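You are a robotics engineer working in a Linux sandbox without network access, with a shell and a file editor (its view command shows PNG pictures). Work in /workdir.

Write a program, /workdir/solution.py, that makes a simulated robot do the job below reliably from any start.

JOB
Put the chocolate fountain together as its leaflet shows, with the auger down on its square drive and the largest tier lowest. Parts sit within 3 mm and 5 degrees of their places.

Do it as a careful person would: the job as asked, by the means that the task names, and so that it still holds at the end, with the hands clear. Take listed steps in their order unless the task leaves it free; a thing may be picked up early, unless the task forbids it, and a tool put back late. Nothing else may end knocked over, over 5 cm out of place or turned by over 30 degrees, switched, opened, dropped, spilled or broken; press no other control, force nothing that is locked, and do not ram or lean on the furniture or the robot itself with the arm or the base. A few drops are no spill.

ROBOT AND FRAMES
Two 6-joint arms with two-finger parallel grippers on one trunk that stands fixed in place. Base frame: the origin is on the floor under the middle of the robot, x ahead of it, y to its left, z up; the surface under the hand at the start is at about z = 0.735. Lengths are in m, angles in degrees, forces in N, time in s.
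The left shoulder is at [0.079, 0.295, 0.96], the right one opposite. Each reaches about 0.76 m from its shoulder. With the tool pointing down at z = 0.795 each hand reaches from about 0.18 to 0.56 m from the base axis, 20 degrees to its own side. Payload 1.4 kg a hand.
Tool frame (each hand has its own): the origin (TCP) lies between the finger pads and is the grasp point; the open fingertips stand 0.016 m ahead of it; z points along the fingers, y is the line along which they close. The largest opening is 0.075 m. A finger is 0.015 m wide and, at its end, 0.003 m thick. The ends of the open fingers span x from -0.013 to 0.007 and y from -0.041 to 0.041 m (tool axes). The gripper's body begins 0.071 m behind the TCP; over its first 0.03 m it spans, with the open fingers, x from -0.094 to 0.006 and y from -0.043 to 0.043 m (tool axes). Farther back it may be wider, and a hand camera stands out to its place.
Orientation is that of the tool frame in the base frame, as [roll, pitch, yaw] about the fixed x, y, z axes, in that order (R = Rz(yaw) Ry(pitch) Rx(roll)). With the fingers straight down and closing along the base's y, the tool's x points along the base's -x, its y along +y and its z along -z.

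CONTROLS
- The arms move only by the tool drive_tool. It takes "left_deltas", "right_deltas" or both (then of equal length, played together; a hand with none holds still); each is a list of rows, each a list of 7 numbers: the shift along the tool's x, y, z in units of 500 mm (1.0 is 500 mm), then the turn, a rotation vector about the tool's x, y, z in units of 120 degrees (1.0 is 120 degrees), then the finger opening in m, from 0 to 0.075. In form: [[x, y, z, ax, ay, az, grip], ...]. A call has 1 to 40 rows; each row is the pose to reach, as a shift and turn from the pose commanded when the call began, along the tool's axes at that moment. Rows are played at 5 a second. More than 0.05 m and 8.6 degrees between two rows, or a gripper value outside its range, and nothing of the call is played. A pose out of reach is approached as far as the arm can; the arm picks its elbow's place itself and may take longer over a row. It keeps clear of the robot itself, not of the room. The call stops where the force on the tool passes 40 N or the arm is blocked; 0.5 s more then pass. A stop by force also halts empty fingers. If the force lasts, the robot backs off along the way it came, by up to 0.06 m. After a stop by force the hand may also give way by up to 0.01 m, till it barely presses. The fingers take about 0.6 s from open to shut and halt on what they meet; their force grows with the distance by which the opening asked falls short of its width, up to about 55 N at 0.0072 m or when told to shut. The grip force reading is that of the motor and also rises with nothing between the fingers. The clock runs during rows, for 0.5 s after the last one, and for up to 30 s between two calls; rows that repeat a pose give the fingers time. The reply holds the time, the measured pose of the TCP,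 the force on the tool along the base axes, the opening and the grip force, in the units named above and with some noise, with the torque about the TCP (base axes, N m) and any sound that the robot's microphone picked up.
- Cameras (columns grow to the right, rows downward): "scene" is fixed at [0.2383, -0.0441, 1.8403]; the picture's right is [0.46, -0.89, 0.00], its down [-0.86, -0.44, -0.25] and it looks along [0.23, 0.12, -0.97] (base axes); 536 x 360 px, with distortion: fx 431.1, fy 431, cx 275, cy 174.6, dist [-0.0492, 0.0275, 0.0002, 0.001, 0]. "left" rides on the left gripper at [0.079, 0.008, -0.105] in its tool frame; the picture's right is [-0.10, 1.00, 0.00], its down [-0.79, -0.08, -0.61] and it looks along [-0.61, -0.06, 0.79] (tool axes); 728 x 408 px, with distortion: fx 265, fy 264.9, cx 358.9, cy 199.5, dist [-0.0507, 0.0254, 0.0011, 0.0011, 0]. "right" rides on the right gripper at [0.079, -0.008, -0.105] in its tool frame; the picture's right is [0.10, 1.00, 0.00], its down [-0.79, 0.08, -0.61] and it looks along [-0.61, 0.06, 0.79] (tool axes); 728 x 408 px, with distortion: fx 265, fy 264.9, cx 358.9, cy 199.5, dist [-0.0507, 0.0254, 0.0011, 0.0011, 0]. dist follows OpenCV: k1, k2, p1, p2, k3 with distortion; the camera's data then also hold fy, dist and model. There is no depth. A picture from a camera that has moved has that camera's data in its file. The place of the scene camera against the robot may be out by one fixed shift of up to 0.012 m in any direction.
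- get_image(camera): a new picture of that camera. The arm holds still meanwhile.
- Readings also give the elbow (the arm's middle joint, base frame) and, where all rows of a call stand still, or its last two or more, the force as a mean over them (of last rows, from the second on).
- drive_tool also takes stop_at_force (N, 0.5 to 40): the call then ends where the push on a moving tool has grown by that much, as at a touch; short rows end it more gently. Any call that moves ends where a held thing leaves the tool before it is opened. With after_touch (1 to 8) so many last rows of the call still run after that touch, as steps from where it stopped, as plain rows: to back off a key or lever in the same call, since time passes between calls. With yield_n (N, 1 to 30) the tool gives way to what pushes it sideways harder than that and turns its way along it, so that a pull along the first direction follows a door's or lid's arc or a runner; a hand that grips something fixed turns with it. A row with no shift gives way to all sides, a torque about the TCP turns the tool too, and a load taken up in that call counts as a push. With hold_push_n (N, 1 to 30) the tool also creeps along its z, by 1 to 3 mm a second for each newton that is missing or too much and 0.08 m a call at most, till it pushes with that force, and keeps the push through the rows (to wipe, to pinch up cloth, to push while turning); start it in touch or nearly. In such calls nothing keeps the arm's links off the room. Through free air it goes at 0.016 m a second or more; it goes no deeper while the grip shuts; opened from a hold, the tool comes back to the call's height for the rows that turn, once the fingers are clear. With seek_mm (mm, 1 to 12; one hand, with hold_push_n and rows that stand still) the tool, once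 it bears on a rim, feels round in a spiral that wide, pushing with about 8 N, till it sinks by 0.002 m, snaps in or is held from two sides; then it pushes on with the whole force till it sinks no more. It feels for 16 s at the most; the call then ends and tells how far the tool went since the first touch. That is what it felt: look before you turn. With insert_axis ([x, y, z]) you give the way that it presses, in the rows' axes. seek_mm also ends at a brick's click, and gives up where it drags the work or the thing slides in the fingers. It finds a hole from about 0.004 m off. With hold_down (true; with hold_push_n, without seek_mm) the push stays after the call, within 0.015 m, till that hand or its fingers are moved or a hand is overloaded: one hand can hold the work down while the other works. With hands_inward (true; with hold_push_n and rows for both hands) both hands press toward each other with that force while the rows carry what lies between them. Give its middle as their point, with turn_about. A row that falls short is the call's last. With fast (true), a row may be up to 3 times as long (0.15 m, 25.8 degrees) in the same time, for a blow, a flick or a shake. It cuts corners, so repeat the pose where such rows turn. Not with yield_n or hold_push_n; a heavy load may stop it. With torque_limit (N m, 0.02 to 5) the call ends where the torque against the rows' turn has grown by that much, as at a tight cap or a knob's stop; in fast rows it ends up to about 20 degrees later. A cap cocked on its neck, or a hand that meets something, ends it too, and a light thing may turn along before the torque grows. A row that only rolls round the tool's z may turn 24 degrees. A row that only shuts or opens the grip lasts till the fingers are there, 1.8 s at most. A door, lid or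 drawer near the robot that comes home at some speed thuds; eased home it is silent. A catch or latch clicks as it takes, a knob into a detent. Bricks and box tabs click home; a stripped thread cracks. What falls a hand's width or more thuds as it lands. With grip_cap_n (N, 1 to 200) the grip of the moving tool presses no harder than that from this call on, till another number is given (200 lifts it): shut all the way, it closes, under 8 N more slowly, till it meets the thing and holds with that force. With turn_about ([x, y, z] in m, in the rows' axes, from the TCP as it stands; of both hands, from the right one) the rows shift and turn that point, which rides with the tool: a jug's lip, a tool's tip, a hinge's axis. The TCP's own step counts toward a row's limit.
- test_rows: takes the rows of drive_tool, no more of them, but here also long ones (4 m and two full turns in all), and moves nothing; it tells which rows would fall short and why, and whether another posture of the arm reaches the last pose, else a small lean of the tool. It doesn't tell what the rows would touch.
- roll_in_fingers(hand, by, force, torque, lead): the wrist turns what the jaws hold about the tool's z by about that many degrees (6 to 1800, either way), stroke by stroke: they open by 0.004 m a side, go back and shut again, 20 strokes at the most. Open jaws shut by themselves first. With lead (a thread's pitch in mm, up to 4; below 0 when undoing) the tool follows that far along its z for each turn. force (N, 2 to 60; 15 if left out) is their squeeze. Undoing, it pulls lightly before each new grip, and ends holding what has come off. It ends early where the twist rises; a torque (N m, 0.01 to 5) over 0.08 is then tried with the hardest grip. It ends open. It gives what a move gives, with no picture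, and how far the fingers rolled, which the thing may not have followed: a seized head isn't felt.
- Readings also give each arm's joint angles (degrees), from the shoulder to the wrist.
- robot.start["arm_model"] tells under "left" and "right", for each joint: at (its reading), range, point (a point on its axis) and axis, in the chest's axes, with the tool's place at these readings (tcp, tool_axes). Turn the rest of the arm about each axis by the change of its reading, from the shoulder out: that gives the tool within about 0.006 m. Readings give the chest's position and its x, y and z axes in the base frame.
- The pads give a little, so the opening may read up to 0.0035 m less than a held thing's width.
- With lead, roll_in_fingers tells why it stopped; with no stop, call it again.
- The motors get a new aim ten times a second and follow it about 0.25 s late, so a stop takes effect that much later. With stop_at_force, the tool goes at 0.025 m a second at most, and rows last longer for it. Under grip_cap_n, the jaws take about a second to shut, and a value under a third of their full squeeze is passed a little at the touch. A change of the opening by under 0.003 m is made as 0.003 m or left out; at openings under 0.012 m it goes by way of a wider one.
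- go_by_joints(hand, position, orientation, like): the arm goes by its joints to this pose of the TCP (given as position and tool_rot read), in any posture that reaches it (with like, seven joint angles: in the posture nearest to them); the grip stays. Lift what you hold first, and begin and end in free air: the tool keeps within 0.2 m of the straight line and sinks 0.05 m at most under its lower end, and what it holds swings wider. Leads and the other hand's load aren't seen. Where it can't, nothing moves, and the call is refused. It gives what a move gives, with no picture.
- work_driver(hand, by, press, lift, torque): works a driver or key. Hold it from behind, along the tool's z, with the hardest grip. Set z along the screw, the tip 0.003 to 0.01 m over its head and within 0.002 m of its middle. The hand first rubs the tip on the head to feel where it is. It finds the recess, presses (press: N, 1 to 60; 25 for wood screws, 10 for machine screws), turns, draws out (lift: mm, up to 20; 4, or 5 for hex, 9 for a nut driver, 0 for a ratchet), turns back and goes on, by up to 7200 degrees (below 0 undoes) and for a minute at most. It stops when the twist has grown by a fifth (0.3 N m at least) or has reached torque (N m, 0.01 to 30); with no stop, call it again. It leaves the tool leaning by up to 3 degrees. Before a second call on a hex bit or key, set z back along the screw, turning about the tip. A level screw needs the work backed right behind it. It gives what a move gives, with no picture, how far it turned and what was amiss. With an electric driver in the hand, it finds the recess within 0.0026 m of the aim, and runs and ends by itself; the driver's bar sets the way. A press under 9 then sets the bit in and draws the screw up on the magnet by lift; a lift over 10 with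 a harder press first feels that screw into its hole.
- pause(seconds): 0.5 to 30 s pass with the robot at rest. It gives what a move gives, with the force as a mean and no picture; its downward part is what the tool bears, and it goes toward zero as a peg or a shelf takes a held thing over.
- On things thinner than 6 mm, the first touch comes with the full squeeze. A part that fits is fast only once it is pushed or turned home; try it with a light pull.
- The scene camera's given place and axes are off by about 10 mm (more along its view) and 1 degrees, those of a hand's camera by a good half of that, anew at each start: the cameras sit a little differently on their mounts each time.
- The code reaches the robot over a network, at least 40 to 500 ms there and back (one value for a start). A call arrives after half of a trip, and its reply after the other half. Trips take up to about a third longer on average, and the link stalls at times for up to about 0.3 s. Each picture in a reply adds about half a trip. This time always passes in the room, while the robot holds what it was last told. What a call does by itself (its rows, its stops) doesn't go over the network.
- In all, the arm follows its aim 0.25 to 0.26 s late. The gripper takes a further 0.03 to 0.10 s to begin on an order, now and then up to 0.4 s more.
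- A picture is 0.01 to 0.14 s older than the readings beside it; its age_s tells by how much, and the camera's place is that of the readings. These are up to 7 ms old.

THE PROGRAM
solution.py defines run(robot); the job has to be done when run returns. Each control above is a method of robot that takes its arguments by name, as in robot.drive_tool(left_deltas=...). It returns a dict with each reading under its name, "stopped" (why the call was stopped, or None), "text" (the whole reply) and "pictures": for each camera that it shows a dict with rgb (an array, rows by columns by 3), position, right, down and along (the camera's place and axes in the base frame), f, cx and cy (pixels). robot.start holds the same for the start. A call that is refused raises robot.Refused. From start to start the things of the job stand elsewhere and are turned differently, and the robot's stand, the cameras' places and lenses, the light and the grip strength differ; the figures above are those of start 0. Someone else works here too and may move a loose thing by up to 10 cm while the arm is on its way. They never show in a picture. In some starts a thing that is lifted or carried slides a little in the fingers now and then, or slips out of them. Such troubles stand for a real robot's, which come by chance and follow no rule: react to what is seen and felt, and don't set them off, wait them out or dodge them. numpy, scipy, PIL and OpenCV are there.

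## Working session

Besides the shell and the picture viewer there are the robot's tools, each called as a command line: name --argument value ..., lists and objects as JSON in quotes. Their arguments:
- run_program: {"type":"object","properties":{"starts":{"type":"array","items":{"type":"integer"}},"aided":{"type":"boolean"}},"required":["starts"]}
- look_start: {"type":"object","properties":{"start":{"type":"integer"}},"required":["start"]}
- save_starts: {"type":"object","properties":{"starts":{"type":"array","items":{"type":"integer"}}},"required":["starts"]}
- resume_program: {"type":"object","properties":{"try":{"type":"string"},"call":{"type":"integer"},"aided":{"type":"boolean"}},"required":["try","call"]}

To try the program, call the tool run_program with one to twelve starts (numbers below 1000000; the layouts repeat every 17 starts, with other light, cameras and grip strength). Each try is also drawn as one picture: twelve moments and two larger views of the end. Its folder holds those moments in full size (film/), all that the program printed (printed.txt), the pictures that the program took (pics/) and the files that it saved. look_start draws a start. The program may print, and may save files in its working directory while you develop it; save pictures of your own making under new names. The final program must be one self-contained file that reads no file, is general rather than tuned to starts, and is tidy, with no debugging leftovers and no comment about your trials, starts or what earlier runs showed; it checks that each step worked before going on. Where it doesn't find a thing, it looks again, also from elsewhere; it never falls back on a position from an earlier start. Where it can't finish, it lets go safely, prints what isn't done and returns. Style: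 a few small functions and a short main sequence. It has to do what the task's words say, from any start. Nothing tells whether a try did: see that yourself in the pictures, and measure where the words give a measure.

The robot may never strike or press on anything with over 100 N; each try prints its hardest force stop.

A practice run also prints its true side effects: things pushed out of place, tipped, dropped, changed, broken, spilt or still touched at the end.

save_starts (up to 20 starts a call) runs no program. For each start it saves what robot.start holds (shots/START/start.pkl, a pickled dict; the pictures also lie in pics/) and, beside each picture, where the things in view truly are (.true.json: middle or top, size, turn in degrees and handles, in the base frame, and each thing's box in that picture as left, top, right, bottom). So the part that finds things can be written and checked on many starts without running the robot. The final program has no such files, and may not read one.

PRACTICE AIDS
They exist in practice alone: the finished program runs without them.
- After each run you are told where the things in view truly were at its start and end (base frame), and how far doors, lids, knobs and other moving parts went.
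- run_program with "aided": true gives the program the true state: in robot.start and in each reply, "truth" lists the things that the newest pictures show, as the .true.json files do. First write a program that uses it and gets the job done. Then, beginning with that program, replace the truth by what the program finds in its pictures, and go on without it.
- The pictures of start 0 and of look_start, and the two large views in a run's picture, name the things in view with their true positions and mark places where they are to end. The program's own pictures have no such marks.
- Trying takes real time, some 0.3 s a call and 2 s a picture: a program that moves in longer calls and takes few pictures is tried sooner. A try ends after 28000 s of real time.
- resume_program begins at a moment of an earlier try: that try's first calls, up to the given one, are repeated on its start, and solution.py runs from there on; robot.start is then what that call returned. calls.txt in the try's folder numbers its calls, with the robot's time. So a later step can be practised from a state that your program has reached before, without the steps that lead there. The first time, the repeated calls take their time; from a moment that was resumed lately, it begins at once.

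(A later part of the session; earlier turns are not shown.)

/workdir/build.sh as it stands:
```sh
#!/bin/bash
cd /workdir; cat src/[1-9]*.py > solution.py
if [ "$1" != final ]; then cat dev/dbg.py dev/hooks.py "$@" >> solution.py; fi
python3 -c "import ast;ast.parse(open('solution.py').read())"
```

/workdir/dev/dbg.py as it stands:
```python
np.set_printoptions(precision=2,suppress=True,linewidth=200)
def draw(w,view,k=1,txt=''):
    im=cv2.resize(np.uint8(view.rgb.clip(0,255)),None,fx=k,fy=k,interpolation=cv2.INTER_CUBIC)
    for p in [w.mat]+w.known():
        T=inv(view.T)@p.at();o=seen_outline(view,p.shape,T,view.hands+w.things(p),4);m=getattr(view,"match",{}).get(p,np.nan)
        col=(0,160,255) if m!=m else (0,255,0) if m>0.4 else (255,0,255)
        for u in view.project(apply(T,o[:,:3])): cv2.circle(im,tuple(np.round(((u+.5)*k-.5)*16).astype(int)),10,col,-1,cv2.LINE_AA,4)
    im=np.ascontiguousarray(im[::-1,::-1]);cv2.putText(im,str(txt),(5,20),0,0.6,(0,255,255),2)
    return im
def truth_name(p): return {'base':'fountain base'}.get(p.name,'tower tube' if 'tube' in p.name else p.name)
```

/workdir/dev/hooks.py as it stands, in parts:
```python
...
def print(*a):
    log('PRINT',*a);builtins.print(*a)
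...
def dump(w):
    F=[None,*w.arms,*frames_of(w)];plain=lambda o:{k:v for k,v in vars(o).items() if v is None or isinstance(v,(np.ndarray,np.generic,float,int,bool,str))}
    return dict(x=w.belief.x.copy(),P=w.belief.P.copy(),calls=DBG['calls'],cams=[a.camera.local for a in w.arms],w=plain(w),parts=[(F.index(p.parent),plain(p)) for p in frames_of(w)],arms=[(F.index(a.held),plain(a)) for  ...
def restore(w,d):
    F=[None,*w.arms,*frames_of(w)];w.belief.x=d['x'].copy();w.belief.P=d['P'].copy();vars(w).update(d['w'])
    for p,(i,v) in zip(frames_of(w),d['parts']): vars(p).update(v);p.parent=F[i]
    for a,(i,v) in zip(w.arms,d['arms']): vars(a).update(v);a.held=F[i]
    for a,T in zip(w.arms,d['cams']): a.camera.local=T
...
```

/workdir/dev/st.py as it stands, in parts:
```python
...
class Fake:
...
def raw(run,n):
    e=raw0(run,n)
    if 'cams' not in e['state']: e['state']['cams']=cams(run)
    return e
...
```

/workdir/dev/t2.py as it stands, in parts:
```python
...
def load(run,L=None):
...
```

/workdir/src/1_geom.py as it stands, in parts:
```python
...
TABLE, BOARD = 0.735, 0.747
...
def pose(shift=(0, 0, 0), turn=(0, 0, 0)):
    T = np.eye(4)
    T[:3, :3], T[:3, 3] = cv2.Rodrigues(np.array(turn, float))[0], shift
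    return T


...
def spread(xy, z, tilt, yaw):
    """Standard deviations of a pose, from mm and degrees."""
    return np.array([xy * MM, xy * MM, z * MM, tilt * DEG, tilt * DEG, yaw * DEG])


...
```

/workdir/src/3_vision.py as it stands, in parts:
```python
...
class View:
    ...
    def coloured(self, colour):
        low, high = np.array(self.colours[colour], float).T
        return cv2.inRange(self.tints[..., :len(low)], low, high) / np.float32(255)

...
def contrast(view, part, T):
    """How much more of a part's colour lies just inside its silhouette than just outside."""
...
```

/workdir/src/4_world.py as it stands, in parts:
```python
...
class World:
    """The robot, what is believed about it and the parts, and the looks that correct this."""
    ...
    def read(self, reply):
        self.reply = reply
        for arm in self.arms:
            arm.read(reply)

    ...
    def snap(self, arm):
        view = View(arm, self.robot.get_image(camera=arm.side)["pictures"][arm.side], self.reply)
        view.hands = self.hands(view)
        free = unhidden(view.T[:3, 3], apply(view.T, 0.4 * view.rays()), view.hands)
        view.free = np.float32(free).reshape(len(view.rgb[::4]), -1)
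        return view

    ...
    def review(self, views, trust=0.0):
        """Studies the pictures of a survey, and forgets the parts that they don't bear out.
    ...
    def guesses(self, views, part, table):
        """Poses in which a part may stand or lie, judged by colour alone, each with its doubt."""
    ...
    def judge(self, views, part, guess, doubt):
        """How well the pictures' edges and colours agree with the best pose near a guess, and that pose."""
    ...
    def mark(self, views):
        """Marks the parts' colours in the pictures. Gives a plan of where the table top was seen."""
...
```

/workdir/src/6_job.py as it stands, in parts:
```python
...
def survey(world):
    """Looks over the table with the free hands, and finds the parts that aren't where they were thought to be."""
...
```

View /workdir/runs/034_start219/film.png

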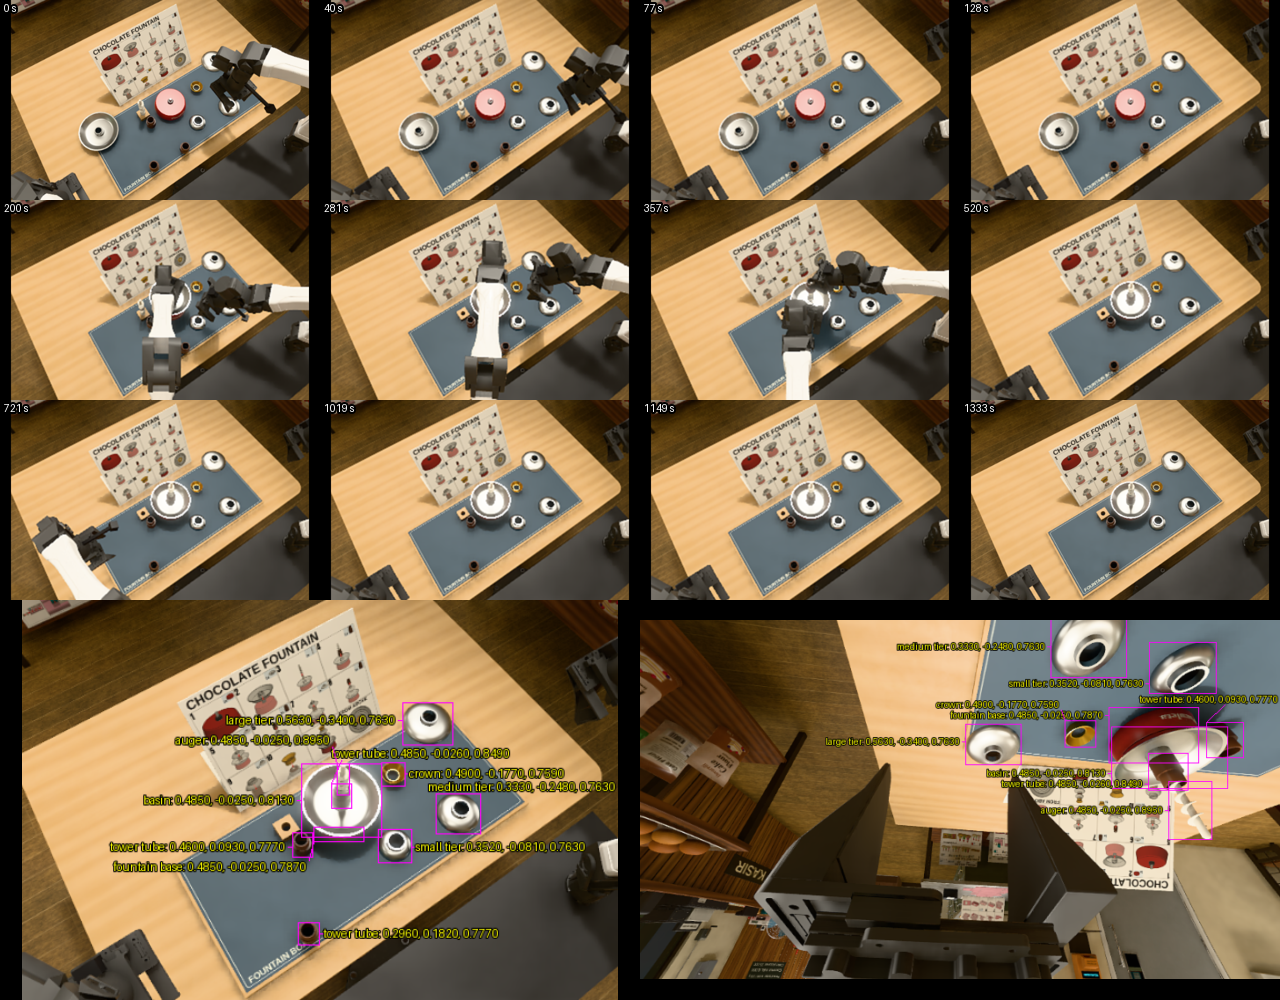

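```bash
cd /workdir && cat src/3_vision.py src/4_world.py; ls runs/034_start219/pics | head -30 | grep png
```

```text
# ---------------------------------------------------------------- seeing

# Colours as ranges of warmth, log(r / b), of tint, log(r b / g g), of brightness and, at need, of log(r / g).
COLOURS = {"blue": [(-0.7, 0.22), (-0.28, 0.03), (80, 175)], "wood": [(0.38, 1.1), (-0.5, 0), (100, 999)],
           "red": [(0.3, 9), (0.25, 9), (30, 999)], "brown": [(0.45, 9), (-1, 0.3), (8, 110), (0.47, 9)],
           "gold": [(0.6, 9), (-9, -0.25), (25, 999)], "steel": [(-0.15, 0.38), (-0.25, 0.15), (60, 999)]}


class View:
    """A picture of a hand camera, prepared for finding edges and colours; its blue is that of the mat in it."""

    def __init__(self, arm, picture, reply):
        self.arm, self.reply, self.T = arm, reply, arm.camera.at()
        self.focal = np.array([picture["f"], picture.get("fy", picture["f"])])
        self.centre = np.array([picture["cx"], picture["cy"]])
        self.dist = np.array(picture.get("dist", np.zeros(5)))
        self.rgb = balanced(blurred(np.float32(picture["rgb"]), 0.7))
        self.image = 16 * np.sqrt(self.rgb + 8)
        gx, gy = (cv2.Sobel(self.image, cv2.CV_32F, *order) / 8 for order in ((1, 0), (0, 1)))
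        xx, yy, xy = (gx * gx).sum(2), (gy * gy).sum(2), (gx * gy).sum(2)
        edges = np.dstack([xx - yy, 2 * xy]) / (xx + yy + 100)[..., None]
        self.edges = [blurred(edges, blur) for blur in (2.5, 0.8)]
        r, g, b = np.log(self.rgb + 4).transpose(2, 0, 1)
        self.tints, self.colours = np.dstack([r - b, r + b - 2 * g, self.rgb.mean(2), r - g]), dict(COLOURS)
        warmth, _, light, _ = np.percentile(np.vstack([self.tints[self.coloured("blue") > 0], np.zeros(4)]), 40, 0)
        self.colours["blue"] = [(-0.7, max(warmth + 0.15, 0.04)), (-0.28, 0.12), (15, max(1.3 * light, 165))]
        by_mat = (cv2.blur(self.coloured("blue"), (25, 25)) > 0.04) & (cv2.erode(r - b, np.ones((5, 5))) < 0.4)
        self.mat_gain = np.float32(by_mat * max(1.45 + 3 * warmth, 1))

    def project(self, points):
        """Pixels of points that are given in the camera's frame."""
        x, y = (points[..., i] / np.maximum(points[..., 2], 1e-4) for i in (0, 1))
        r, (k1, k2, p1, p2, k3) = np.minimum(x * x + y * y, 3.5), self.dist
        gain = 1 + r * (k1 + r * (k2 + r * k3)) + 2 * (p1 * y + p2 * x)
        return np.stack([x * gain + p2 * r, y * gain + p1 * r], -1) * self.focal + self.centre

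    def rays(self):
        """The directions of every fourth pixel."""
        pixels = np.mgrid[:self.rgb.shape[0]:4, :self.rgb.shape[1]:4][::-1].reshape(2, -1).T
        flat = cv2.undistortPoints(((pixels - self.centre) / self.focal)[:, None].copy(), np.eye(3), self.dist)[:, 0]
        return unit(np.c_[flat, np.ones(len(flat))])

    def shows(self, points):
        pixels = self.project(points)
        return (points[:, 2] > 0.03) & (pixels > 3).all(1) & (pixels < np.array(self.rgb.shape[1::-1]) - 4).all(1)

    def normals(self, T, outline):
        pixels = self.project(apply(T, outline[:, :3]))
        way = unit(self.project(apply(T, outline[:, :3] + 1e-4 * outline[:, 3:])) - pixels)
        return pixels, way[:, ::-1] * (-1, 1)

    def coloured(self, colour):
        low, high = np.array(self.colours[colour], float).T
        return cv2.inRange(self.tints[..., :len(low)], low, high) / np.float32(255)

    def nearest_edges(self, pixels, normals, reach, of_mat):
        """For each pixel, how far along its normal the best edge lies, and how clear that is (0 to 1)."""
        steps = np.arange(-reach - 1.5, reach + 1.6, 0.5)
        line = pixels[:, None] + steps[:, None] * normals[:, None]
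        strip = sum(sample(self.image, line + aside * normals[:, None, ::-1] * (1, -1)) for aside in (-1.2, 0, 1.2))
        change = (strip[:, 2:] - strip[:, :-2]) / 3
        slope = change @ (1, 0, -1) * sample(self.mat_gain, line[:, 1:-1]) - 3 if of_mat else norm(change, axis=2)
        left, mid, right, steps = slope[:, :-2], slope[:, 1:-1], slope[:, 2:], steps[2:-2]
        score = (mid >= left) * (mid > right) * np.clip(mid - 2, 0, 40) * np.exp(-0.5 * (steps / (0.6 * reach)) ** 2)
        best = np.arange(len(score)), score.argmax(1)
        a, b, c = left[best], mid[best], right[best]
        fine = np.clip(0.25 * (a - c) / np.minimum(a - 2 * b + c, -1e-6), -0.5, 0.5)
        return steps[best[1]] + fine, (score[best] > 0) * np.clip((b - 3) / 8, 0, 1)


def sample(image, pixels):
    return cv2.remap(image, np.float32(pixels), None, cv2.INTER_LINEAR)


def blurred(image, pixels):
    return cv2.GaussianBlur(image, (0, 0), pixels)


def balanced(rgb):
    """The picture with its colours scaled so that the wooden table looks alike in any light."""
    r, g, b = rgb[::4, ::4].reshape(-1, 3).T + 1
    wood = (r > 1.1 * g) & (r < 1.45 * g) & (g > 1.2 * b) & (g < 1.9 * b) & (r > 0.7 * np.percentile(r, 97))
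    return rgb * np.float32((232, 190, 133) / np.median([r[wood], g[wood], b[wood]], 1)) if wood.sum() > 300 else rgb


def search(sights, cov):
    """Random search for the nudge that lays a thing's outlines, given as (view, pose, outline), on the edges."""
    values, vectors = np.linalg.eigh(cov)
    root = vectors * np.sqrt(abs(values))
    ways = [view.normals(T, outline)[1] for view, T, outline in sights]
    ways = [np.c_[n[:, 0] ** 2 - n[:, 1] ** 2, 2 * n[:, 0] * n[:, 1]] for n in ways]
    draws = RANDOM.normal(size=(700, 6)) * np.linspace(0, 2, 700)[:, None] ** 0.5
    for stage in range(7):
        nudges = draws @ root.T
        turns = Rotation.from_rotvec(-nudges[:, 3:]).as_matrix()
        score = sum((sample(view.edges[stage > 3], view.project(apply(T, outline[:, :3] @ turns + nudges[:, None, :3])))
                     * way).sum((1, 2)) for (view, T, outline), way in zip(sights, ways))
        score = score / (sum(map(len, ways)) + 5) - 0.003 * (draws ** 2).sum(1)
        best = draws[np.argsort(-score)[:12]]
        draws = np.vstack([best, np.repeat(best, 20, 0) + RANDOM.normal(size=(240, 6)) * 0.5 * 0.68 ** stage])
    return root @ best[0], score.max()


def seen_outline(view, shape, T, blockers, spacing):
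    """The outline of a shape at pose T in the camera's frame, without what the blockers hide."""
    outline = shape.outline(inv(T)[:3, 3], spacing * max(norm(T[:3, 3]), 0.1) / view.focal[0])
    outline = outline[view.shows(apply(T, outline[:, :3]))]
    return outline[unhidden(view.T[:3, 3], apply(view.T @ T, outline[:, :3]), blockers)]


def unhidden(eye, points, blockers):
    free = np.ones(len(points), bool)
    for T, shape in blockers:
        back = inv(T)
        free[free] = ~shape.hides(apply(back, eye), apply(back, points[free]))
    return free


def fit(view, shape, expected, cov, blockers, least=25):
    """Fits a shape's pose to the edges. Gives the matched share of its outline and what Belief.learn takes."""
    outline, nudge = seen_outline(view, shape, expected, blockers, 4), np.zeros(6)
    if len(outline) < least:
        return np.nan, None
    reaches = (60, 40, 24, 12, 6, 3, 2) if shape is MAT_EDGE else (4, 3, 2, 2)
    J = pixel_slopes(view, expected, outline)
    doubt = np.sqrt(((J @ cov) * J).sum(1).max())
    if shape is not MAT_EDGE and doubt > 2:
        nudge = search([(view, expected, outline[::1 + len(outline) // 100])], cov)[0]
    for reach in [r for r in reaches if r < 5 + 4 * doubt]:
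        T = nudged(expected, nudge)
        if reach > 3:
            outline = seen_outline(view, shape, T, blockers, 3)
            if len(outline) < least:
                return np.nan, None
        miss, clear = view.nearest_edges(*view.normals(T, outline), reach, shape is MAT_EDGE)
        J, step = pixel_slopes(view, T, outline), np.zeros(6)
        worth = clear * 100 / (len(outline) + 60) * min(4 / reach, 1) ** 3
        for _ in range(5):
            weight = worth / (1 + ((miss - J @ step) / (0.35 * reach)) ** 2) ** 2
            info, pull = J.T @ (J * weight[:, None]), J.T @ (weight * miss)
            step = np.linalg.solve(np.eye(6) + cov @ info, cov @ pull - nudge)
        nudge = nudge + step
    of_part = shape is not MAT_EDGE
    range_error = np.r_[inv(T)[:3, 3], 0, 0, 0] * 0.004 * of_part
    bias = np.diag(spread(0.25, 0.25, *[0.25 if of_part else 0.05] * 2) ** 2) + np.outer(range_error, range_error)
    trust = inv(np.eye(6) + info @ bias)
    return np.mean(clear * (abs(miss - J @ step) < 1)), (T, trust @ info, trust @ pull)


def pixel_slopes(view, T, outline):
    """How each outline pixel moves along its normal when the pose is nudged."""
    points, (pixels, normals) = outline[:, :3], view.normals(T, outline)
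    G = np.column_stack([((view.project(apply(T, points + d)) - pixels) * normals).sum(1) for d in 1e-5 * np.eye(3)])
    return np.c_[G, np.cross(points, G)] / 1e-5


CELL = 0.005
GRID = np.dstack(np.mgrid[0.1:0.85:CELL, -0.75:0.75:CELL])


def plan_view(views, images, height, caution=0.3):
    """The mean of some images, one for each view, on a level plane over the table."""
    points = np.c_[GRID.reshape(-1, 2), np.full(GRID[..., 0].size, height)]
    total, count = 0, caution
    for view, image in zip(views, images):
        local = apply(inv(view.T), points)
        pixels = view.project(local).reshape(GRID.shape)
        nearness = view.shows(local) * 0.16 / (local ** 2).sum(1)
        weight = sample(view.free, pixels / 4) * nearness.reshape(GRID.shape[:2])
        total, count = total + weight * sample(image, pixels), count + weight
    return total / count


def contrast(view, part, T):
    """How much more of a part's colour lies just inside its silhouette than just outside."""
    hull = cv2.convexHull(np.float32(view.project(apply(T, part.shape.cloud))))[:, 0]
    rings = hull.mean(0) + np.multiply.outer([0.6, 0.75, 0.9, 1.12, 1.2, 1.28], hull - hull.mean(0))
    free, seen = sample(view.free, rings / 4).reshape(2, -1), sample(view.marks[part.colour], rings).reshape(2, -1)
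    inside, outside = (seen * free).sum(1) / (free.sum(1) + 3)
    return inside - outside


def spots(views, part, table):
    """The places on the table that show a part's colour best."""
    seen = table * plan_view(views, [view.marks[part.colour] for view in views], BOARD + 0.4 * part.shape.height)
    size = min(part.shape.radius, 0.05) / CELL
    blobs = blurred(seen, 0.6 * size) - blurred(seen, 1.5 * size)
    peaks = (blobs == cv2.dilate(blobs, np.ones((7, 7)))) & (blobs > 0.03) & (GRID[..., 0] > 0.16)
    return GRID[peaks][np.argsort(-blobs[peaks])[:10]]


def evidence(view, colour, things):
    """How much each pixel speaks for a part of a colour. Before things of the same colour, only crossing edges do."""
    explained, edges = np.float32(~view.near_mat), view.edges[1]
    for T, shape in things:
        points = apply(inv(view.T) @ T, shape.cloud)
        if points[:, 2].min() > 0.02:
            cv2.fillConvexPoly(explained, cv2.convexHull(np.int32(view.project(points))), 1)
    crossing = blurred(norm(edges, axis=2), 4) - norm(blurred(edges, 4), axis=2)
    weight = np.where(explained, 2.5 * crossing, ~view.lettered)
    return blurred(view.marks[colour] * weight - 0.4 * view.bare, 1.5)


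def tumbled(seen, shape, things):
    """Poses of any attitude, on the table or on some things, in which a shape fills the best cells of a space."""
    corner, filled = np.r_[GRID[0, 0], TABLE], np.zeros(seen.shape, bool)
    cells = (np.vstack([apply(T, thing.cloud) for T, thing in things]) - corner) / CELL + 0.5
    filled.flat[np.ravel_multi_index(np.int32(cells.T), seen.shape, "clip")] = True
    ground = maximum_filter((filled * np.arange(seen.shape[2])).max(2, initial=3), 5)
    seen = np.where(maximum_filter(filled, (3, 3, 1)), -0.3, seen)
    body, odds = RANDOM.choice(shape.cloud, 120) - UP * shape.height / 2, np.maximum(seen.ravel(), 1e-3) ** 4
    cells = np.unravel_index(RANDOM.choice(seen.size, 4000, p=odds / odds.sum()), seen.shape)
    draws, scores = np.c_[np.transpose(cells), RANDOM.uniform(-1.6, 1.6, (4000, 3)) * (1, 1, 0)], -np.ones(4000)
    for count in np.geomspace(3500, 40, 80).astype(int):
        tries = draws + RANDOM.normal(size=draws.shape) * (0.7, 0.7, 0.7, 0.012 / shape.height, 0.012 / shape.height, 0)
        x, y, z = (body @ Rotation.from_rotvec(-tries[:, 3:]).as_matrix() / CELL + tries[:, None, :3]).T
        rise = np.maximum(-z.min(0), np.minimum((map_coordinates(ground, [x, y], order=0) - z).max(0), 0))
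        tries[:, 2] += rise
        score = map_coordinates(seen, [x, y, z + rise], order=1).mean(0)
        draws, scores = np.where((score > scores)[:, None], tries, draws), np.maximum(score, scores)
        order = np.argsort(-scores)
        unlike = np.unique(draws[order] // (5, 5, 5, 0.5, 0.5, 1), axis=0, return_index=True)[1]
        draws, scores = (values[order[np.sort(unlike)[:count]]] for values in (draws, scores))
    for draw, flip in product(draws, (0, np.pi)):
        yield pose(corner + draw[:3] * CELL, draw[3:]) @ pose(turn=(flip, 0, 0)) @ pose(-UP * shape.height / 2)

# ---------------------------------------------------------------- the robot and its table

# The parts in the leaflet's order, each with the height of its foot in the fountain (mm) and its weight.
STACK = [("base", BASE, "red", 0, 0), ("basin", BASIN, "steel", 50, 1.6), ("auger", AUGER, "steel", 62, 0.3),
         ("lower tube", TUBE, "brown", 72, 0.3), ("large tier", LARGE, "steel", 90, 0.7),
         ("middle tube", TUBE, "brown", 122, 0.3), ("medium tier", MEDIUM, "steel", 140, 0.5),
         ("upper tube", TUBE, "brown", 172, 0.3), ("small tier", SMALL, "steel", 190, 0.4),
         ("crown", CROWN, "gold", 222, 0.3)]
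SURROUND = np.array([0.03, 0.17])
LETTERING = np.array([(-0.16, 0.185), (-0.127, 0.375)])
HOLDER = box((-21, 21), (-21, 21), (0, 24))


class World:
    """The robot, what is believed about it and the parts, and the looks that correct this."""

    def __init__(self, robot):
        self.robot, self.belief = robot, Belief()
        self.arms = [Arm(self.belief, side) for side in ("left", "right")]
        self.mat = Part(self.belief, "mat", MAT_EDGE, "blue", 0, 0)
        self.parts = [Part(self.belief, *row) for row in STACK]
        self.base, self.basin, self.auger = self.parts[:3]
        self.mat.put(None, pose(UP * BOARD + (0.3, 0, 0)), np.zeros(6))
        self.goal, self.trunk = Frame(self.belief, None, pose(), np.zeros(6)), pose()
        self.base.placed, self.drive_turn, self.due, self.stale, self.inspections = True, None, None, True, 0
        self.read(robot.start)

    def read(self, reply):
        self.reply = reply
        for arm in self.arms:
            arm.read(reply)

    def other(self, arm):
        return self.arms[arm is self.arms[0]]

    def known(self):
        return [part for part in self.parts if part.known]

    def holder(self):
        """The pose of the block on the board in which the auger is kept."""
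        return self.mat.at() @ pose((0.09, 0.125, 0))

    def hands(self, view):
        """The robot's bodies that may stand in a picture."""
        return [(self.trunk, SHELF)] + [body for arm in self.arms for body in arm.bodies(arm.joints(), arm.gap)
                                        if arm is not view.arm or body[1] is not CAMERA]

    def things(self, but=None, ahead=False):
        """(pose, shape) of all things but one part: as they stand, or ahead, as they will when its turn has come."""
        built = self.parts[:self.parts.index(but)] if ahead else []
        parts = [(self.base.at() @ pose(UP * p.level) if p in built else p.at(), p.shape)
                 for p in self.known() if p is not but]
        return [(self.holder(), HOLDER), *parts]

    def snap(self, arm):
        view = View(arm, self.robot.get_image(camera=arm.side)["pictures"][arm.side], self.reply)
        view.hands = self.hands(view)
        free = unhidden(view.T[:3, 3], apply(view.T, 0.4 * view.rays()), view.hands)
        view.free = np.float32(free).reshape(len(view.rgb[::4]), -1)
        return view

    def measure(self, view, frame, shape, need=0.4, jumps=()):
        """Fits a shape in a picture and learns from it if enough of its outline matches. Gives that share."""
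        camera = view.arm.camera
        expected, H = self.belief.between(camera, frame)
        blockers, doubts = [] if shape is OPEN_FINGERS else view.hands + self.things(frame), self.belief.P
        share, result = fit(view, shape, expected, H @ doubts @ H.T, blockers)
        for jump in jumps:
            if share < 0.5:
                other = fit(view, shape, expected, H @ (doubts + jump) @ H.T, blockers, 60)
                if other[0] > max(share + 0.2, 0.52):
                    (share, result), self.belief.P = other, doubts + jump
        if share > need:
            self.belief.learn(camera, frame, *result)
            view.T, view.hands = camera.at(), self.hands(view)
        return share

    def study(self, view):
        """Learns from all that a picture shows, and notes for each part how well it matched (nan if unseen)."""
        self.read(view.reply)
        view.T, view.hands = view.arm.camera.at(), self.hands(view)
        view.match = dict.fromkeys(self.parts, np.nan)
        view.match[self.mat] = self.measure(view, self.mat, MAT_EDGE, 0.35)
        for part in self.known():
            if norm(part.at()[:3, 3] - view.T[:3, 3]) < 0.55:
                view.match[part] = self.measure(view, part, part.shape, jumps=part.jumps(view.arm))
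        return view

    def look(self, arm):
        """Takes and studies a picture. A loose part that two pictures in a row don't bear out has been moved."""
        view = self.study(self.snap(arm))
        for part in self.known():
            if view.match[part] >= 0 and not (part.parent or part is self.base and self.basin.placed):
                part.misses = (part.misses + 1) * (view.match[part] < 0.25)
                part.known = part.misses < 2
                self.stale |= not part.known
        return view

    def mount(self, arm, views):
        """Finds how a camera sits on its hand from where its pictures show the open fingers."""
        outline, found = OPEN_FINGERS.outline(None, 3 * MM), []
        for depth in np.arange(-20, 21, 4) * MM:
            T = pose(UP * depth) @ inv(arm.camera.local)
            nudge, score = search([(view, T, outline) for view in views], np.diag(spread(4.5, 4.5, 0, 0) ** 2))
            found.append((score, nudged(T, nudge)))
        arm.camera.put(arm, arm.at() @ inv(best_of(found)[1]), spread(2.5, 2.5, 0.45, 0.45))
        for view in views:
            view.T = view.T @ inv(MOUNTS[arm.side]) @ arm.camera.local

    def calibrate(self, views):
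        """Finds the mat, the errors of the arms and cameras from its outline, and the shelf of the robot's trunk."""
        for arm in self.arms:
            self.mount(arm, [view for view in views if view.arm is arm])
        size = tuple(int(2 * half / CELL) for half in MAT[::-1])
        blue = plan_view(views, [view.coloured("blue") for view in views], BOARD)
        cover = blurred(cv2.blur(blue, size, borderType=cv2.BORDER_CONSTANT), 6)
        self.mat.put(None, pose((*GRID.reshape(-1, 2)[cover.argmax()], BOARD)), spread(30, 0, 0, 2))
        self.mat.known = True
        for _ in range(3):
            self.review(views, 0.8)
        sights = [(v, inv(v.T), seen_outline(v, SHELF_EDGES, inv(v.T), v.hands[1:], 2)) for v in views]
        nudge, _ = search([sight for sight in sights if len(sight[2])], np.diag(spread(10, 1, 0, 1) ** 2))
        self.trunk = nudged(pose(), nudge)

    def review(self, views, trust=0.0):
        """Studies the pictures of a survey, and forgets the parts that they don't bear out.

        As they are studied more than once, they lessen the doubts only by a share, the trust.
        """
        doubts = self.belief.P.copy()
        for view in views:
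            self.measure(view, view.arm, OPEN_FINGERS, 0.6)
            self.study(view)
        for part in self.known():
            shares = [view.match[part] for view in views if view.match[part] >= 0]
            part.known = bool(part.parent) or part is self.base and self.basin.placed or max(shares, default=1) > 0.45
        self.belief.P = doubts + trust * (self.belief.P - doubts)

    def on_board(self, points, margin=0.0):
        return (abs(apply(inv(self.mat.at()), points))[..., :2] < MAT + 0.008 - margin).all(-1)

    def guesses(self, views, part, table):
        """Poses in which a part may stand or lie, judged by colour alone, each with its doubt."""
        if part.shape is AUGER:
            yield self.holder(), spread(2, 0.5, 0.7, 0)
            return
        for x, y in spots(views, part, table):
            spot = np.array([x, y, BOARD if self.on_board(np.array([x, y, BOARD])) else TABLE])
            flat = self.on_board(spot, 0.02 + part.shape.radius / 3)
            yield pose(spot), spread(10, 1, 1, 0) if flat else spread(8, 6, 7, 0)
            for heading in range(0, 360 * (part.shape is TUBE), 30):
                yield lying(TUBE, spot, heading * DEG), spread(8, 6, 7, 0)

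    def judge(self, views, part, guess, doubt):
        """How well the pictures' edges and colours agree with the best pose near a guess, and that pose."""
        sights = []
        for view in sorted(views, key=lambda view: norm(view.T[:3, 3] - guess[:3, 3])):
            T = inv(view.T) @ guess
            if len(sights) < 4 and view.shows(middle(T, part.shape)[None]):
                line = seen_outline(view, part.shape, T, view.hands + self.things(), 4)
                sights += [(view, T, line[::1 + len(line) // 70])] * (len(line) > 25)
        if not sights:
            return 0, guess
        nudge, score = search(sights, np.diag(doubt ** 2))
        colour = np.mean([contrast(view, part, nudged(T, nudge)) for view, T, _ in sights])
        return score * (1.5 if part.shape is AUGER else np.sqrt(max(colour, 0))), nudged(guess, nudge)

    def mark(self, views):
        """Marks the parts' colours in the pictures. Gives a plan of where the table top was seen."""
        for view in views:
            T = inv(self.mat.at()) @ view.T
            rays = cv2.resize((view.rays() @ T[:3, :3].T).reshape(*view.free.shape, 3), view.rgb.shape[1::-1])
            on_mat = T[:2, 3] + rays[..., :2] * T[2, 3] / np.maximum(-rays[..., 2:], 1e-3)
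            view.near_mat = (abs(on_mat) < MAT + SURROUND).all(2)
            view.lettered = cv2.inRange(on_mat, *LETTERING) > 0
            view.bare = view.coloured("blue") + view.coloured("wood") * (abs(on_mat) > MAT - 0.004).any(2)
            view.marks = {colour: view.coloured(colour) * (1 - view.bare) for colour in COLOURS}
        table = np.pad(blurred(plan_view(views, [view.bare for view in views], TABLE), 4), 30)
        return np.minimum(2 * cv2.morphologyEx(table, cv2.MORPH_CLOSE, np.ones((51, 51)))[30:-30, 30:-30], 1) ** 2

    def find(self, views):
        """Looks for the parts that aren't known in the given pictures."""
        table, missing = self.mark(views), {part.shape: part for part in self.parts if not part.known}
        found = [(*self.judge(views, part, *guess), shape)
                 for shape, part in missing.items() for guess in self.guesses(views, part, table)]
        for score, T, shape in sorted(found, key=lambda f: -f[0]):
            part = next((p for p in self.parts if p.shape is shape and not p.known), None)
            taken = any(norm(middle(T, shape) - middle(p.at(), p.shape)) < max(shape.radius, p.shape.radius, 0.03)
                        for p in self.known())
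            if part and score > 0.19 and not taken:
                self.rest(part, T)

    def recover(self, views, part):
        """Looks for a part that has fallen: onto the fountain, or anywhere else and in any attitude."""
        alike = [(p.at(), p.shape) for p in self.known() if p.colour == part.colour]
        images = [evidence(view, part.colour, alike) for view in views]
        seen = np.dstack([plan_view(views, images, TABLE + level * CELL, 3) for level in range(60)])
        seen *= self.on_board(np.pad(GRID, [(0, 0), (0, 0), (0, 1)]), -SURROUND)[..., None]
        guesses = [self.base.at() @ pose(UP * (part.level + above)) for above in (0, 0.015)]
        guesses += tumbled(seen, part.shape, self.things())
        if part.shape is AUGER:
            score, T = self.judge_auger(views, guesses)
        else:
            found = [self.judge(views, part, T, spread(6, 6, 10, 0)) for T in guesses]
            _, T = best_of((score - 0.001 * rank, T) for rank, (score, T) in enumerate(found))
            score, T = best_of(self.judge(views, part, T, spread(6, 6, 10, 0)) for _ in range(24))
        if score > 0.25:
            self.rest(part, T)

    def judge_auger(self, views, guesses):
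        """As judge, for the best of some guesses, or for the auger leaning in its holder."""
        guesses += [self.holder() @ pose(UP * 0.018, lean) for lean in ring(20 * DEG, np.arange(16) * np.pi / 8, 0)]
        found = [self.judge(views, self.auger, T, spread(4, 8, 3, 0)) for T in guesses if T[2, 2] > -0.7]
        found = [self.judge(views, self.auger, T @ pose(turn=UP * turn * DEG), spread(3, 4, 2, 0))
                 for _, T in sorted(found, key=lambda f: -f[0])[:6] for turn in range(0, 360, 60)]
        return self.unscrew(views, best_of(found)[1])

    def unscrew(self, views, T):
        """The flight looks alike all along a screw motion: finds the auger's place on that from its ends."""
        screwed = [T @ pose(UP * turns * PITCH * MM, UP * turns * 2 * np.pi) for turns in np.linspace(-1.5, 1.5, 37)]
        return best_of(self.judge(views, self.auger, guess, spread(1, 0.5, 0.5, 0)) for guess in screwed)

    def rest(self, part, T):
        """Notes that a part rests near a pose: flat on the board, or else leaning or lying."""
        part.known, part.misses = True, 0
        yaw = 15 if part.shape is AUGER and norm((T - self.holder())[:3, 3]) > 0.01 else 1
        upright = T[2, 2] > np.cos(8 * DEG) and T[2, 3] < BOARD + 0.01
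        if upright and self.on_board(T[:3, 3], 0.01 + part.shape.radius / 3):
            part.put(None, pose((*T[:2, 3], BOARD), UP * np.arctan2(T[1, 0], T[0, 0])), spread(3, 0.15, 0.05, yaw))
        else:
            part.put(None, T, spread(3, 3, 1.5 if part.shape is AUGER else 4, yaw))


def lying(shape, spot, heading):
    """The pose of a shape that lies on its side at a spot."""
    T = pose(turn=UP * heading) @ pose(turn=(0, (73 if shape is CROWN else 90) * DEG, 0)) @ pose(-UP * shape.height / 2)
    return pose(spot - UP * apply(T, shape.cloud)[:, 2].min()) @ T


def middle(T, shape):
    return apply(T, UP * shape.height / 2)


000_left.png
000_right.png
000_scene.png
004_left.png
006_left.png
009_left.png
011_left.png
014_left.png
018_right.png
020_right.png
023_right.png
025_right.png
028_right.png
032_left.png
035_left.png
```

```bash
cd /workdir && cat dev/st.py; ls dev; cat > tmp/x.py <<'E'
def run(robot):
    w=World(robot)
    for _ in range(3):
        survey(w);pickle.dump(dump(w),open('s%d.pkl'%_,'wb'))
E
./build.sh tmp/x.py; python3 -c "
import cv2,numpy as np
I=[cv2.imread('runs/034_start219/pics/%03d_right.png'%n)[::-1,::-1] for n in (18,20,23,28)]
cv2.imwrite('tmp/a.png',np.vstack([np.hstack(I[:2]),np.hstack(I[2:])]))"
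```

```text
# loads a recorded state: w,v=loadv(run,n)
import sys,pickle,os,glob
exec(''.join(open(f).read() for f in sorted(glob.glob(os.environ.get("SRC","src")+'/[1-9]*.py')))+open('dev/dbg.py').read()+open('dev/mock.py').read())
h=open('dev/hooks.py').read();exec(h[h.index('def frames_of'):h.index('def rel(')])
sys.path.insert(0,'dev');from show import sheet
class Fake:
    Refused=Mock.Refused
    def __init__(s,e): s.start=e['read'];s.e=e
    def get_image(s,camera): return {'pictures':{camera:s.e['pic']}}
def raw0(run,n): return pickle.load(open('runs/%s/v%03d.pkl'%(run,n),'rb'))
def cams(run):
    f='runs/%s/cams.npy'%run
    if not os.path.exists(f):
        w=World(Fake(raw0(run,0)));V=[]
        for n in range(10):
            e=w.robot.e=raw0(run,n);w.read(e['read']);V.append(w.snap(w.arms[e['side']=='right']))
        for a in w.arms: w.mount(a,[v for v in V if v.arm is a])
        np.save(f,[a.camera.local for a in w.arms])
    return list(np.load(f))
def raw(run,n):
    e=raw0(run,n)
    if 'cams' not in e['state']: e['state']['cams']=cams(run)
    return e
def loadv(run,n):
    e=raw(run,n);w=World(Fake(e));restore(w,e['state']);v=w.snap(w.arms[e['side']=='right']);v.n=n;v.truth=e['truth'];w.due=next((p for p in w.parts if not p.placed),None)
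    return w,v
def settrunk(w,run):
    tb=[t for n in range(10) for t in raw(run,n)['truth'] if t['name']=='fountain board'][0]
    w.trunk=w.mat.at()@inv(pose((*tb['centre'][:2],BOARD),UP*(tb['yaw']+90)*DEG))
aug.py
ba.py
ba2.py
ba3.py
base.py
bel.py
blk.sh
dbg.py
ds.py
e1.py
e2.py
e3.py
e4.py
e5.py
ed.py
ends.py
exp1.py
exp2.py
exp3.py
fin.py
free.py
hooks.py
insp.py
kin.py
lean.py
lg.sh
mkresume.py
mm.sh
mock.py
ov.py
push.py
refit.py
refit2.py
reg.py
replay.py
rp.sh
shapes.py
shove.py
show.py
sm.sh
st.py
sv.py
t1.py
t2.py
tb.py
tb.sh
tips.py
vis.py
vp.py
x1.py
x2.py
x3.py
zoom.py
```

View /workdir/tmp/a.png

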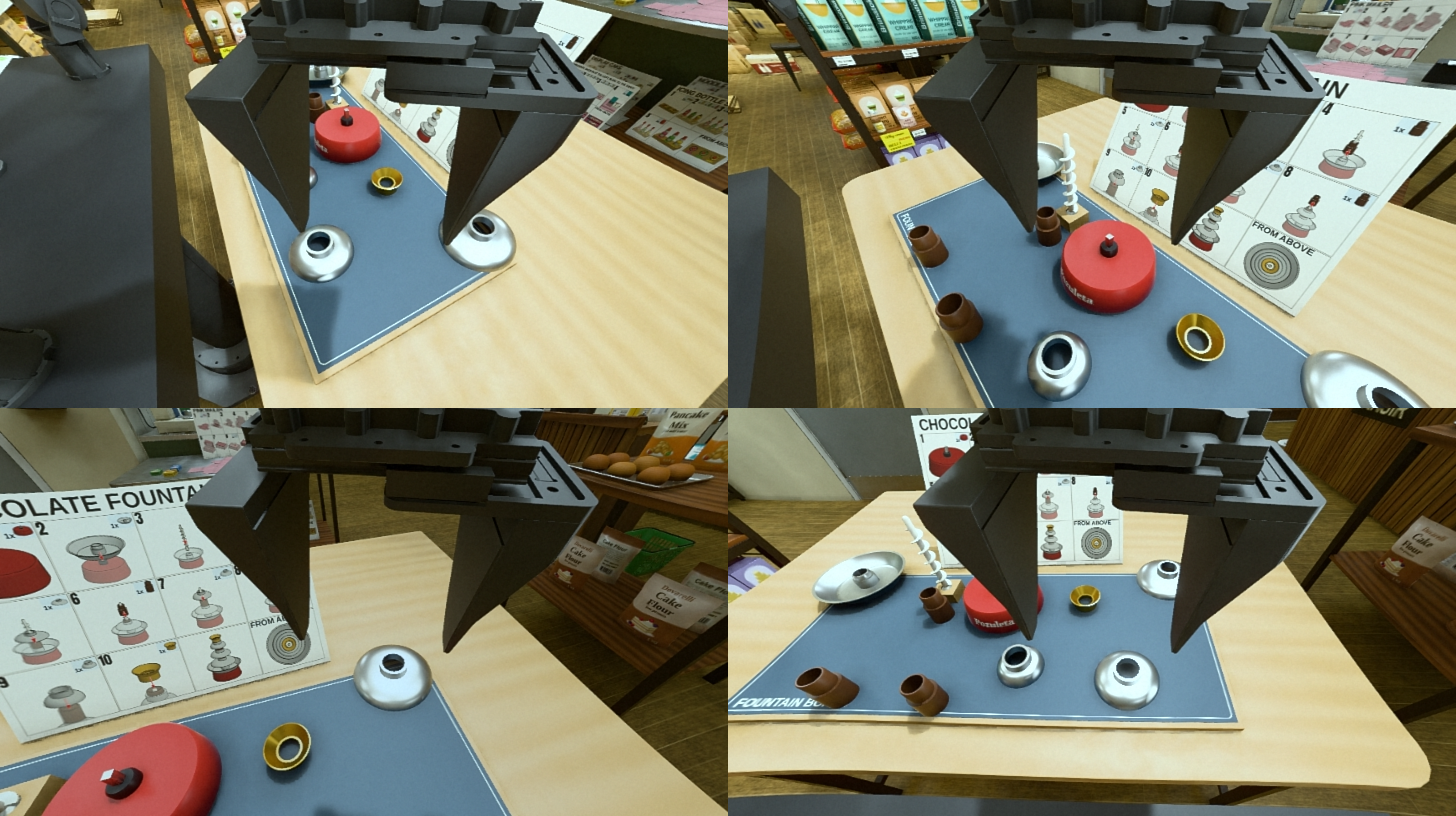

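run_program --starts '[219]' --aided true

```text
start 219: the program ran to its end; ended at 149 s after 66 calls; force stops 0; side effects: none; picture: runs/035_start219/film.png
truly, at the start (base frame, m): fountain base middle [0.485, -0.025, 0.787], turned -90.0 degrees; tower tube middle [0.46, 0.093, 0.777], turned -46.0 degrees; basin middle [0.552, 0.301, 0.763], turned -93.0 degrees; tower tube middle [0.288, 0.035, 0.777], turned 69.0 degrees; auger middle [0.515, 0.1, 0.833], turned -90.0 degrees; medium tier middle [0.333, -0.248, 0.763], turned 127.0 degrees; large tier middle [0.563, -0.34, 0.763], turned 91.0 degrees; tower tube middle [0.296, 0.182, 0.777], turned -126.0 degrees; crown middle [0.49, -0.177, 0.759], turned -79.0 degrees; small tier middle [0.352, -0.081, 0.763], turned -92.0 degrees; fountain board middle [0.425, -0.025, 0.753], turned -90.0 degrees
truly, at the end (base frame, m): fountain base middle [0.485, -0.025, 0.787], turned -90.0 degrees; tower tube middle [0.46, 0.093, 0.777], turned -46.0 degrees; basin middle [0.552, 0.301, 0.763], turned -93.0 degrees; tower tube middle [0.288, 0.035, 0.777], turned 69.0 degrees; auger middle [0.515, 0.1, 0.833], turned -90.0 degrees; medium tier middle [0.333, -0.248, 0.763], turned 127.0 degrees; large tier middle [0.563, -0.34, 0.763], turned 91.0 degrees; tower tube middle [0.296, 0.182, 0.777], turned -126.0 degrees; crown middle [0.49, -0.177, 0.759], turned -79.0 degrees; small tier middle [0.352, -0.081, 0.763], turned -92.0 degrees; fountain board middle [0.425, -0.025, 0.753], turned -90.0 degrees
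```

```bash
cd /workdir && export OMP_NUM_THREADS=1 OPENBLAS_NUM_THREADS=1; grep "= survey" runs/035_start219/log.txt | sed 's/np.float64//g' | cut -c1-600; cat dev/sv.py | head -50; cat dev/show.py; cat > dev/f1.py <<'E'
exec(open('dev/st.py').read())
def views_of(run,k):
    e=raw(run,0);w=World(Fake(e));restore(w,pickle.load(open('runs/%s/s%d.pkl'%(run,k),'rb')));V=[]
    for n in range(10*k,10*k+10):
        e=w.robot.e=raw(run,n);w.read(e['read']);V.append(w.snap(w.arms[e['side']=='right']))
    w.review(V);return w,V
if __name__=='__main__':
  for k in range(3):
    w,V=views_of('035_start219',k);p=w.parts[4];p.known=False
    table=w.mark(V)
    for g in w.guesses(V,p,table):
        s,T=w.judge(V,p,*g);print(k,g[0][:3,3]*1000,'%.2f'%s,T[:3,3]*1000)
    T=pose((0.563,-0.34,BOARD));s,T=w.judge(V,p,T,spread(10,1,1,0));print('true',s,T[:3,3]*1000,[round(float(contrast(v,p,inv(v.T)@T)),2) for v in V[5:]])
    if k==0:
        I=[]
        for v in (V[5],V[7],V[9]):
            m=np.dstack([v.coloured('wood'),v.marks['steel'],v.coloured('blue')])*255
            I.append(np.hstack([v.rgb.clip(0,255)[::-1,::-1],m[::-1,::-1]]));print(v.colours['blue'])
        cv2.imwrite('tmp/a.png',np.uint8(np.vstack(I))[:,:,::-1])
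E
python3 dev/f1.py
```

```text
 = survey [('base', [0.488, -0.024, 0.778], 0), ('basin', [0.552, 0.303, 0.764], 0), ('auger', [0.517, 0.101, 0.833], 0), ('lower tube', [0.291, 0.035, 0.777], 0), 'large tier MISSING', ('middle tube', [0.463, 0.094, 0.777], 0), ('medium tier', [0.337, -0.248, 0.763], 0), ('upper tube', [0.298, 0.182, 0.777], 0), ('small tier', [0.355, -0.081, 0.763], 0), ('crown', [0.493, -0.176, 0.759], 0)]
 = survey [('base', [0.488, -0.024, 0.778], 0), ('basin', [0.553, 0.303, 0.763], 1), ('auger', [0.517, 0.102, 0.833], 0), ('lower tube', [0.291, 0.035, 0.777], 0), 'large tier MISSING', ('middle tube', [0.463, 0.094, 0.777], 0), ('medium tier', [0.337, -0.248, 0.763], 0), ('upper tube', [0.298, 0.182, 0.777], 0), ('small tier', [0.355, -0.081, 0.763], 0), ('crown', [0.493, -0.176, 0.759], 0)]
 = survey [('base', [0.488, -0.024, 0.778], 0), ('basin', [0.553, 0.303, 0.763], 1), ('auger', [0.517, 0.102, 0.833], 0), ('lower tube', [0.291, 0.035, 0.777], 0), 'large tier MISSING', ('middle tube', [0.463, 0.094, 0.777], 0), ('medium tier', [0.337, -0.248, 0.763], 0), ('upper tube', [0.298, 0.182, 0.777], 0), ('small tier', [0.355, -0.081, 0.763], 0), ('crown', [0.493, -0.176, 0.759], 0)]
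# replays the first survey of recorded runs: sv.py pattern
exec(open('dev/st.py').read())
def first_survey(run):
    E=[raw(run,n) for n in range(10)];f=Fake(E[0]);w=World(f);V=[]
    for e in E:
        f.e=e;w.read(e['read']);V.append(w.snap(w.arms[e['side']=='right']))
    global tour
    tour=lambda world,arm,stray:[v for v in V if v.arm is arm]
    survey(w);return w,V,E
def errors(w,E,parts=None):
    T={(t['name'],tuple(t['centre'])):t for e in E for t in e['truth']};b=[t for t in T.values() if t['name']=='fountain board'][0]
    X=pose((*b['centre'][:2],BOARD),UP*(b['yaw']+90)*DEG)@inv(w.mat.at());o=[]
    for p in parts or w.parts:
        if not p.known: o.append(p.name+' MISSING');continue
        c=middle(X@p.at(),p.shape)+UP*0.009*(p is w.base);t=min((t for t in T.values() if t['name']==truth_name(p)),key=lambda t:norm(c-t['centre']),default=None)
        if t is None: o.append(p.name+' PHANTOM %s'%c);continue
        d=norm(c-t['centre'])/MM;a=np.arccos(min(1,p.at()[2,2]))/DEG
        if d>6 or abs(a-t['tilt'])>4 or parts: o.append('%s d%.0f t%.0f/%d'%(p.name,d,a,t['tilt']))
    return o
if __name__=='__main__':
  for d in sorted(sum((glob.glob('runs/'+a) for a in sys.argv[1:]),[])):
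    t0=time.time();w,V,E=first_survey(d[5:]);P=w.belief.P.copy()
    sh=[round(w.measure(v,v.arm,OPEN_FINGERS,2)*100) for v in V]
    print(d[5:],'%.0fs'%(time.time()-t0),*[(offset(MOUNTS[a.side],inv(a.at())@a.camera.at())[:3]/MM).round() for a in w.arms],sorted(sh[:5])[2],sorted(sh[5:])[2],'yaw %.0f'%(offset(w.mat.at(),w.auger.at())[5]/DEG),errors(w,E),flush=True)
import sys,pickle,cv2,numpy as np
def sheet(ims,cols,out='tmp/a.png'):
    h=max(i.shape[0] for i in ims);w=max(i.shape[1] for i in ims)
    ims=[np.pad(i,((0,h-i.shape[0]),(0,w-i.shape[1]),(0,0))) for i in ims]
    while len(ims)%cols: ims.append(ims[0]*0)
    cv2.imwrite(out,np.vstack([np.hstack(ims[i:i+cols]) for i in range(0,len(ims),cols)])[:,:,::-1])
def flip(im,txt=''):
    im=np.ascontiguousarray(im[::-1,::-1]);cv2.putText(im,str(txt),(5,20),0,0.7,(0,255,0),2);return im
if __name__=='__main__':
    L=pickle.load(open(sys.argv[1]+'/log.pkl','rb'))
    idx=eval(sys.argv[2]);print(len(L))
    sheet([flip(L[i]['pic']['rgb'],f"{i} {L[i]['tag']}") for i in idx if i<len(L)],int(sys.argv[3]),sys.argv[4] if len(sys.argv)>4 else 'tmp/a.png')
0 [530. 300. 747.] 0.11 [545.28 300.92 746.98]
0 [ 330. -245.  747.] 0.15 [ 337.23 -247.84  746.89]
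0 [ 605. -175.  735.] 0.02 [ 595.2  -182.8   724.29]
0 [ 325. -445.  735.] 0.03 [ 327.56 -450.89  737.84]
0 [230. 475. 735.] 0.02 [240.23 484.45 735.19]
0 [ 245. -220.  735.] 0.00 [ 234.93 -226.16  737.75]
0 [240. 125. 735.] 0.01 [234.79 129.32 741.23]
0 [355. -75. 747.] 0.07 [355.09 -80.63 747.14]
0 [595.  70. 735.] 0.00 [577.93  62.38 731.92]
0 [ 735. -190.  735.] 0.00 [ 722.18 -199.58  725.13]
true 0.10713073919448005 [ 567.37 -338.66  747.08] [0.24, 0.01, -0.3, 0.1, 0.1]
[(-0.7, 0.04), (-0.28, 0.12), (15, 165)]
[(-0.7, 0.04), (-0.28, 0.12), (15, 165)]
[(-0.7, 0.04), (-0.28, 0.12), (15, np.float64(173.369801940918))]
1 [570. 270. 747.] 0.07 [554.55 264.61 750.69]
1 [530. 315. 747.] 0.17 [546.99 300.2  747.09]
1 [ 245. -230.  735.] 0.00 [ 235.74 -222.81  737.99]
1 [ 285. -440.  735.] 0.01 [ 292.67 -454.69  737.41]
1 [ 600. -175.  735.] 0.00 [ 590.24 -171.79  727.16]
1 [355. -75. 747.] 0.08 [355.7  -80.85 747.24]
1 [ 445. -460.  735.] 0.03 [ 445.88 -453.14  738.05]
1 [585.  90. 747.] 0.00 [573.32 104.43 734.99]
1 [ 330. -245.  747.] 0.14 [ 337.05 -247.77  747.26]
1 [245. 120. 735.] 0.01 [245.08 124.91 734.21]
true 0.0 [ 567.45 -338.64  747.22] [-0.01, -0.46, -0.03, 0.07, 0.0]
2 [535. 325. 747.] 0.10 [551.8  302.37 745.87]
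2 [ 605. -190.  735.] 0.02 [ 594.63 -196.22  724.14]
2 [ 320. -445.  735.] 0.02 [ 325.4  -450.28  737.67]
2 [ 240. -190.  735.] 0.01 [ 226.68 -192.55  734.42]
2 [ 330. -240.  747.] 0.11 [ 337.32 -247.79  747.13]
2 [ 485. -445.  735.] 0.03 [ 481.97 -452.03  736.75]
2 [590. 100. 747.] 0.00 [582.09 111.7  727.07]
2 [240.  -5. 735.] 0.01 [225.89  -9.23 731.  ]
2 [355. -75. 747.] 0.08 [355.75 -80.83 747.  ]
2 [240.  75. 735.] 0.01 [224.26  69.95 734.12]
true 0.0 [ 567.73 -338.74  746.85] [-0.16, 0.07, -0.27, -0.17, 0.07]
```

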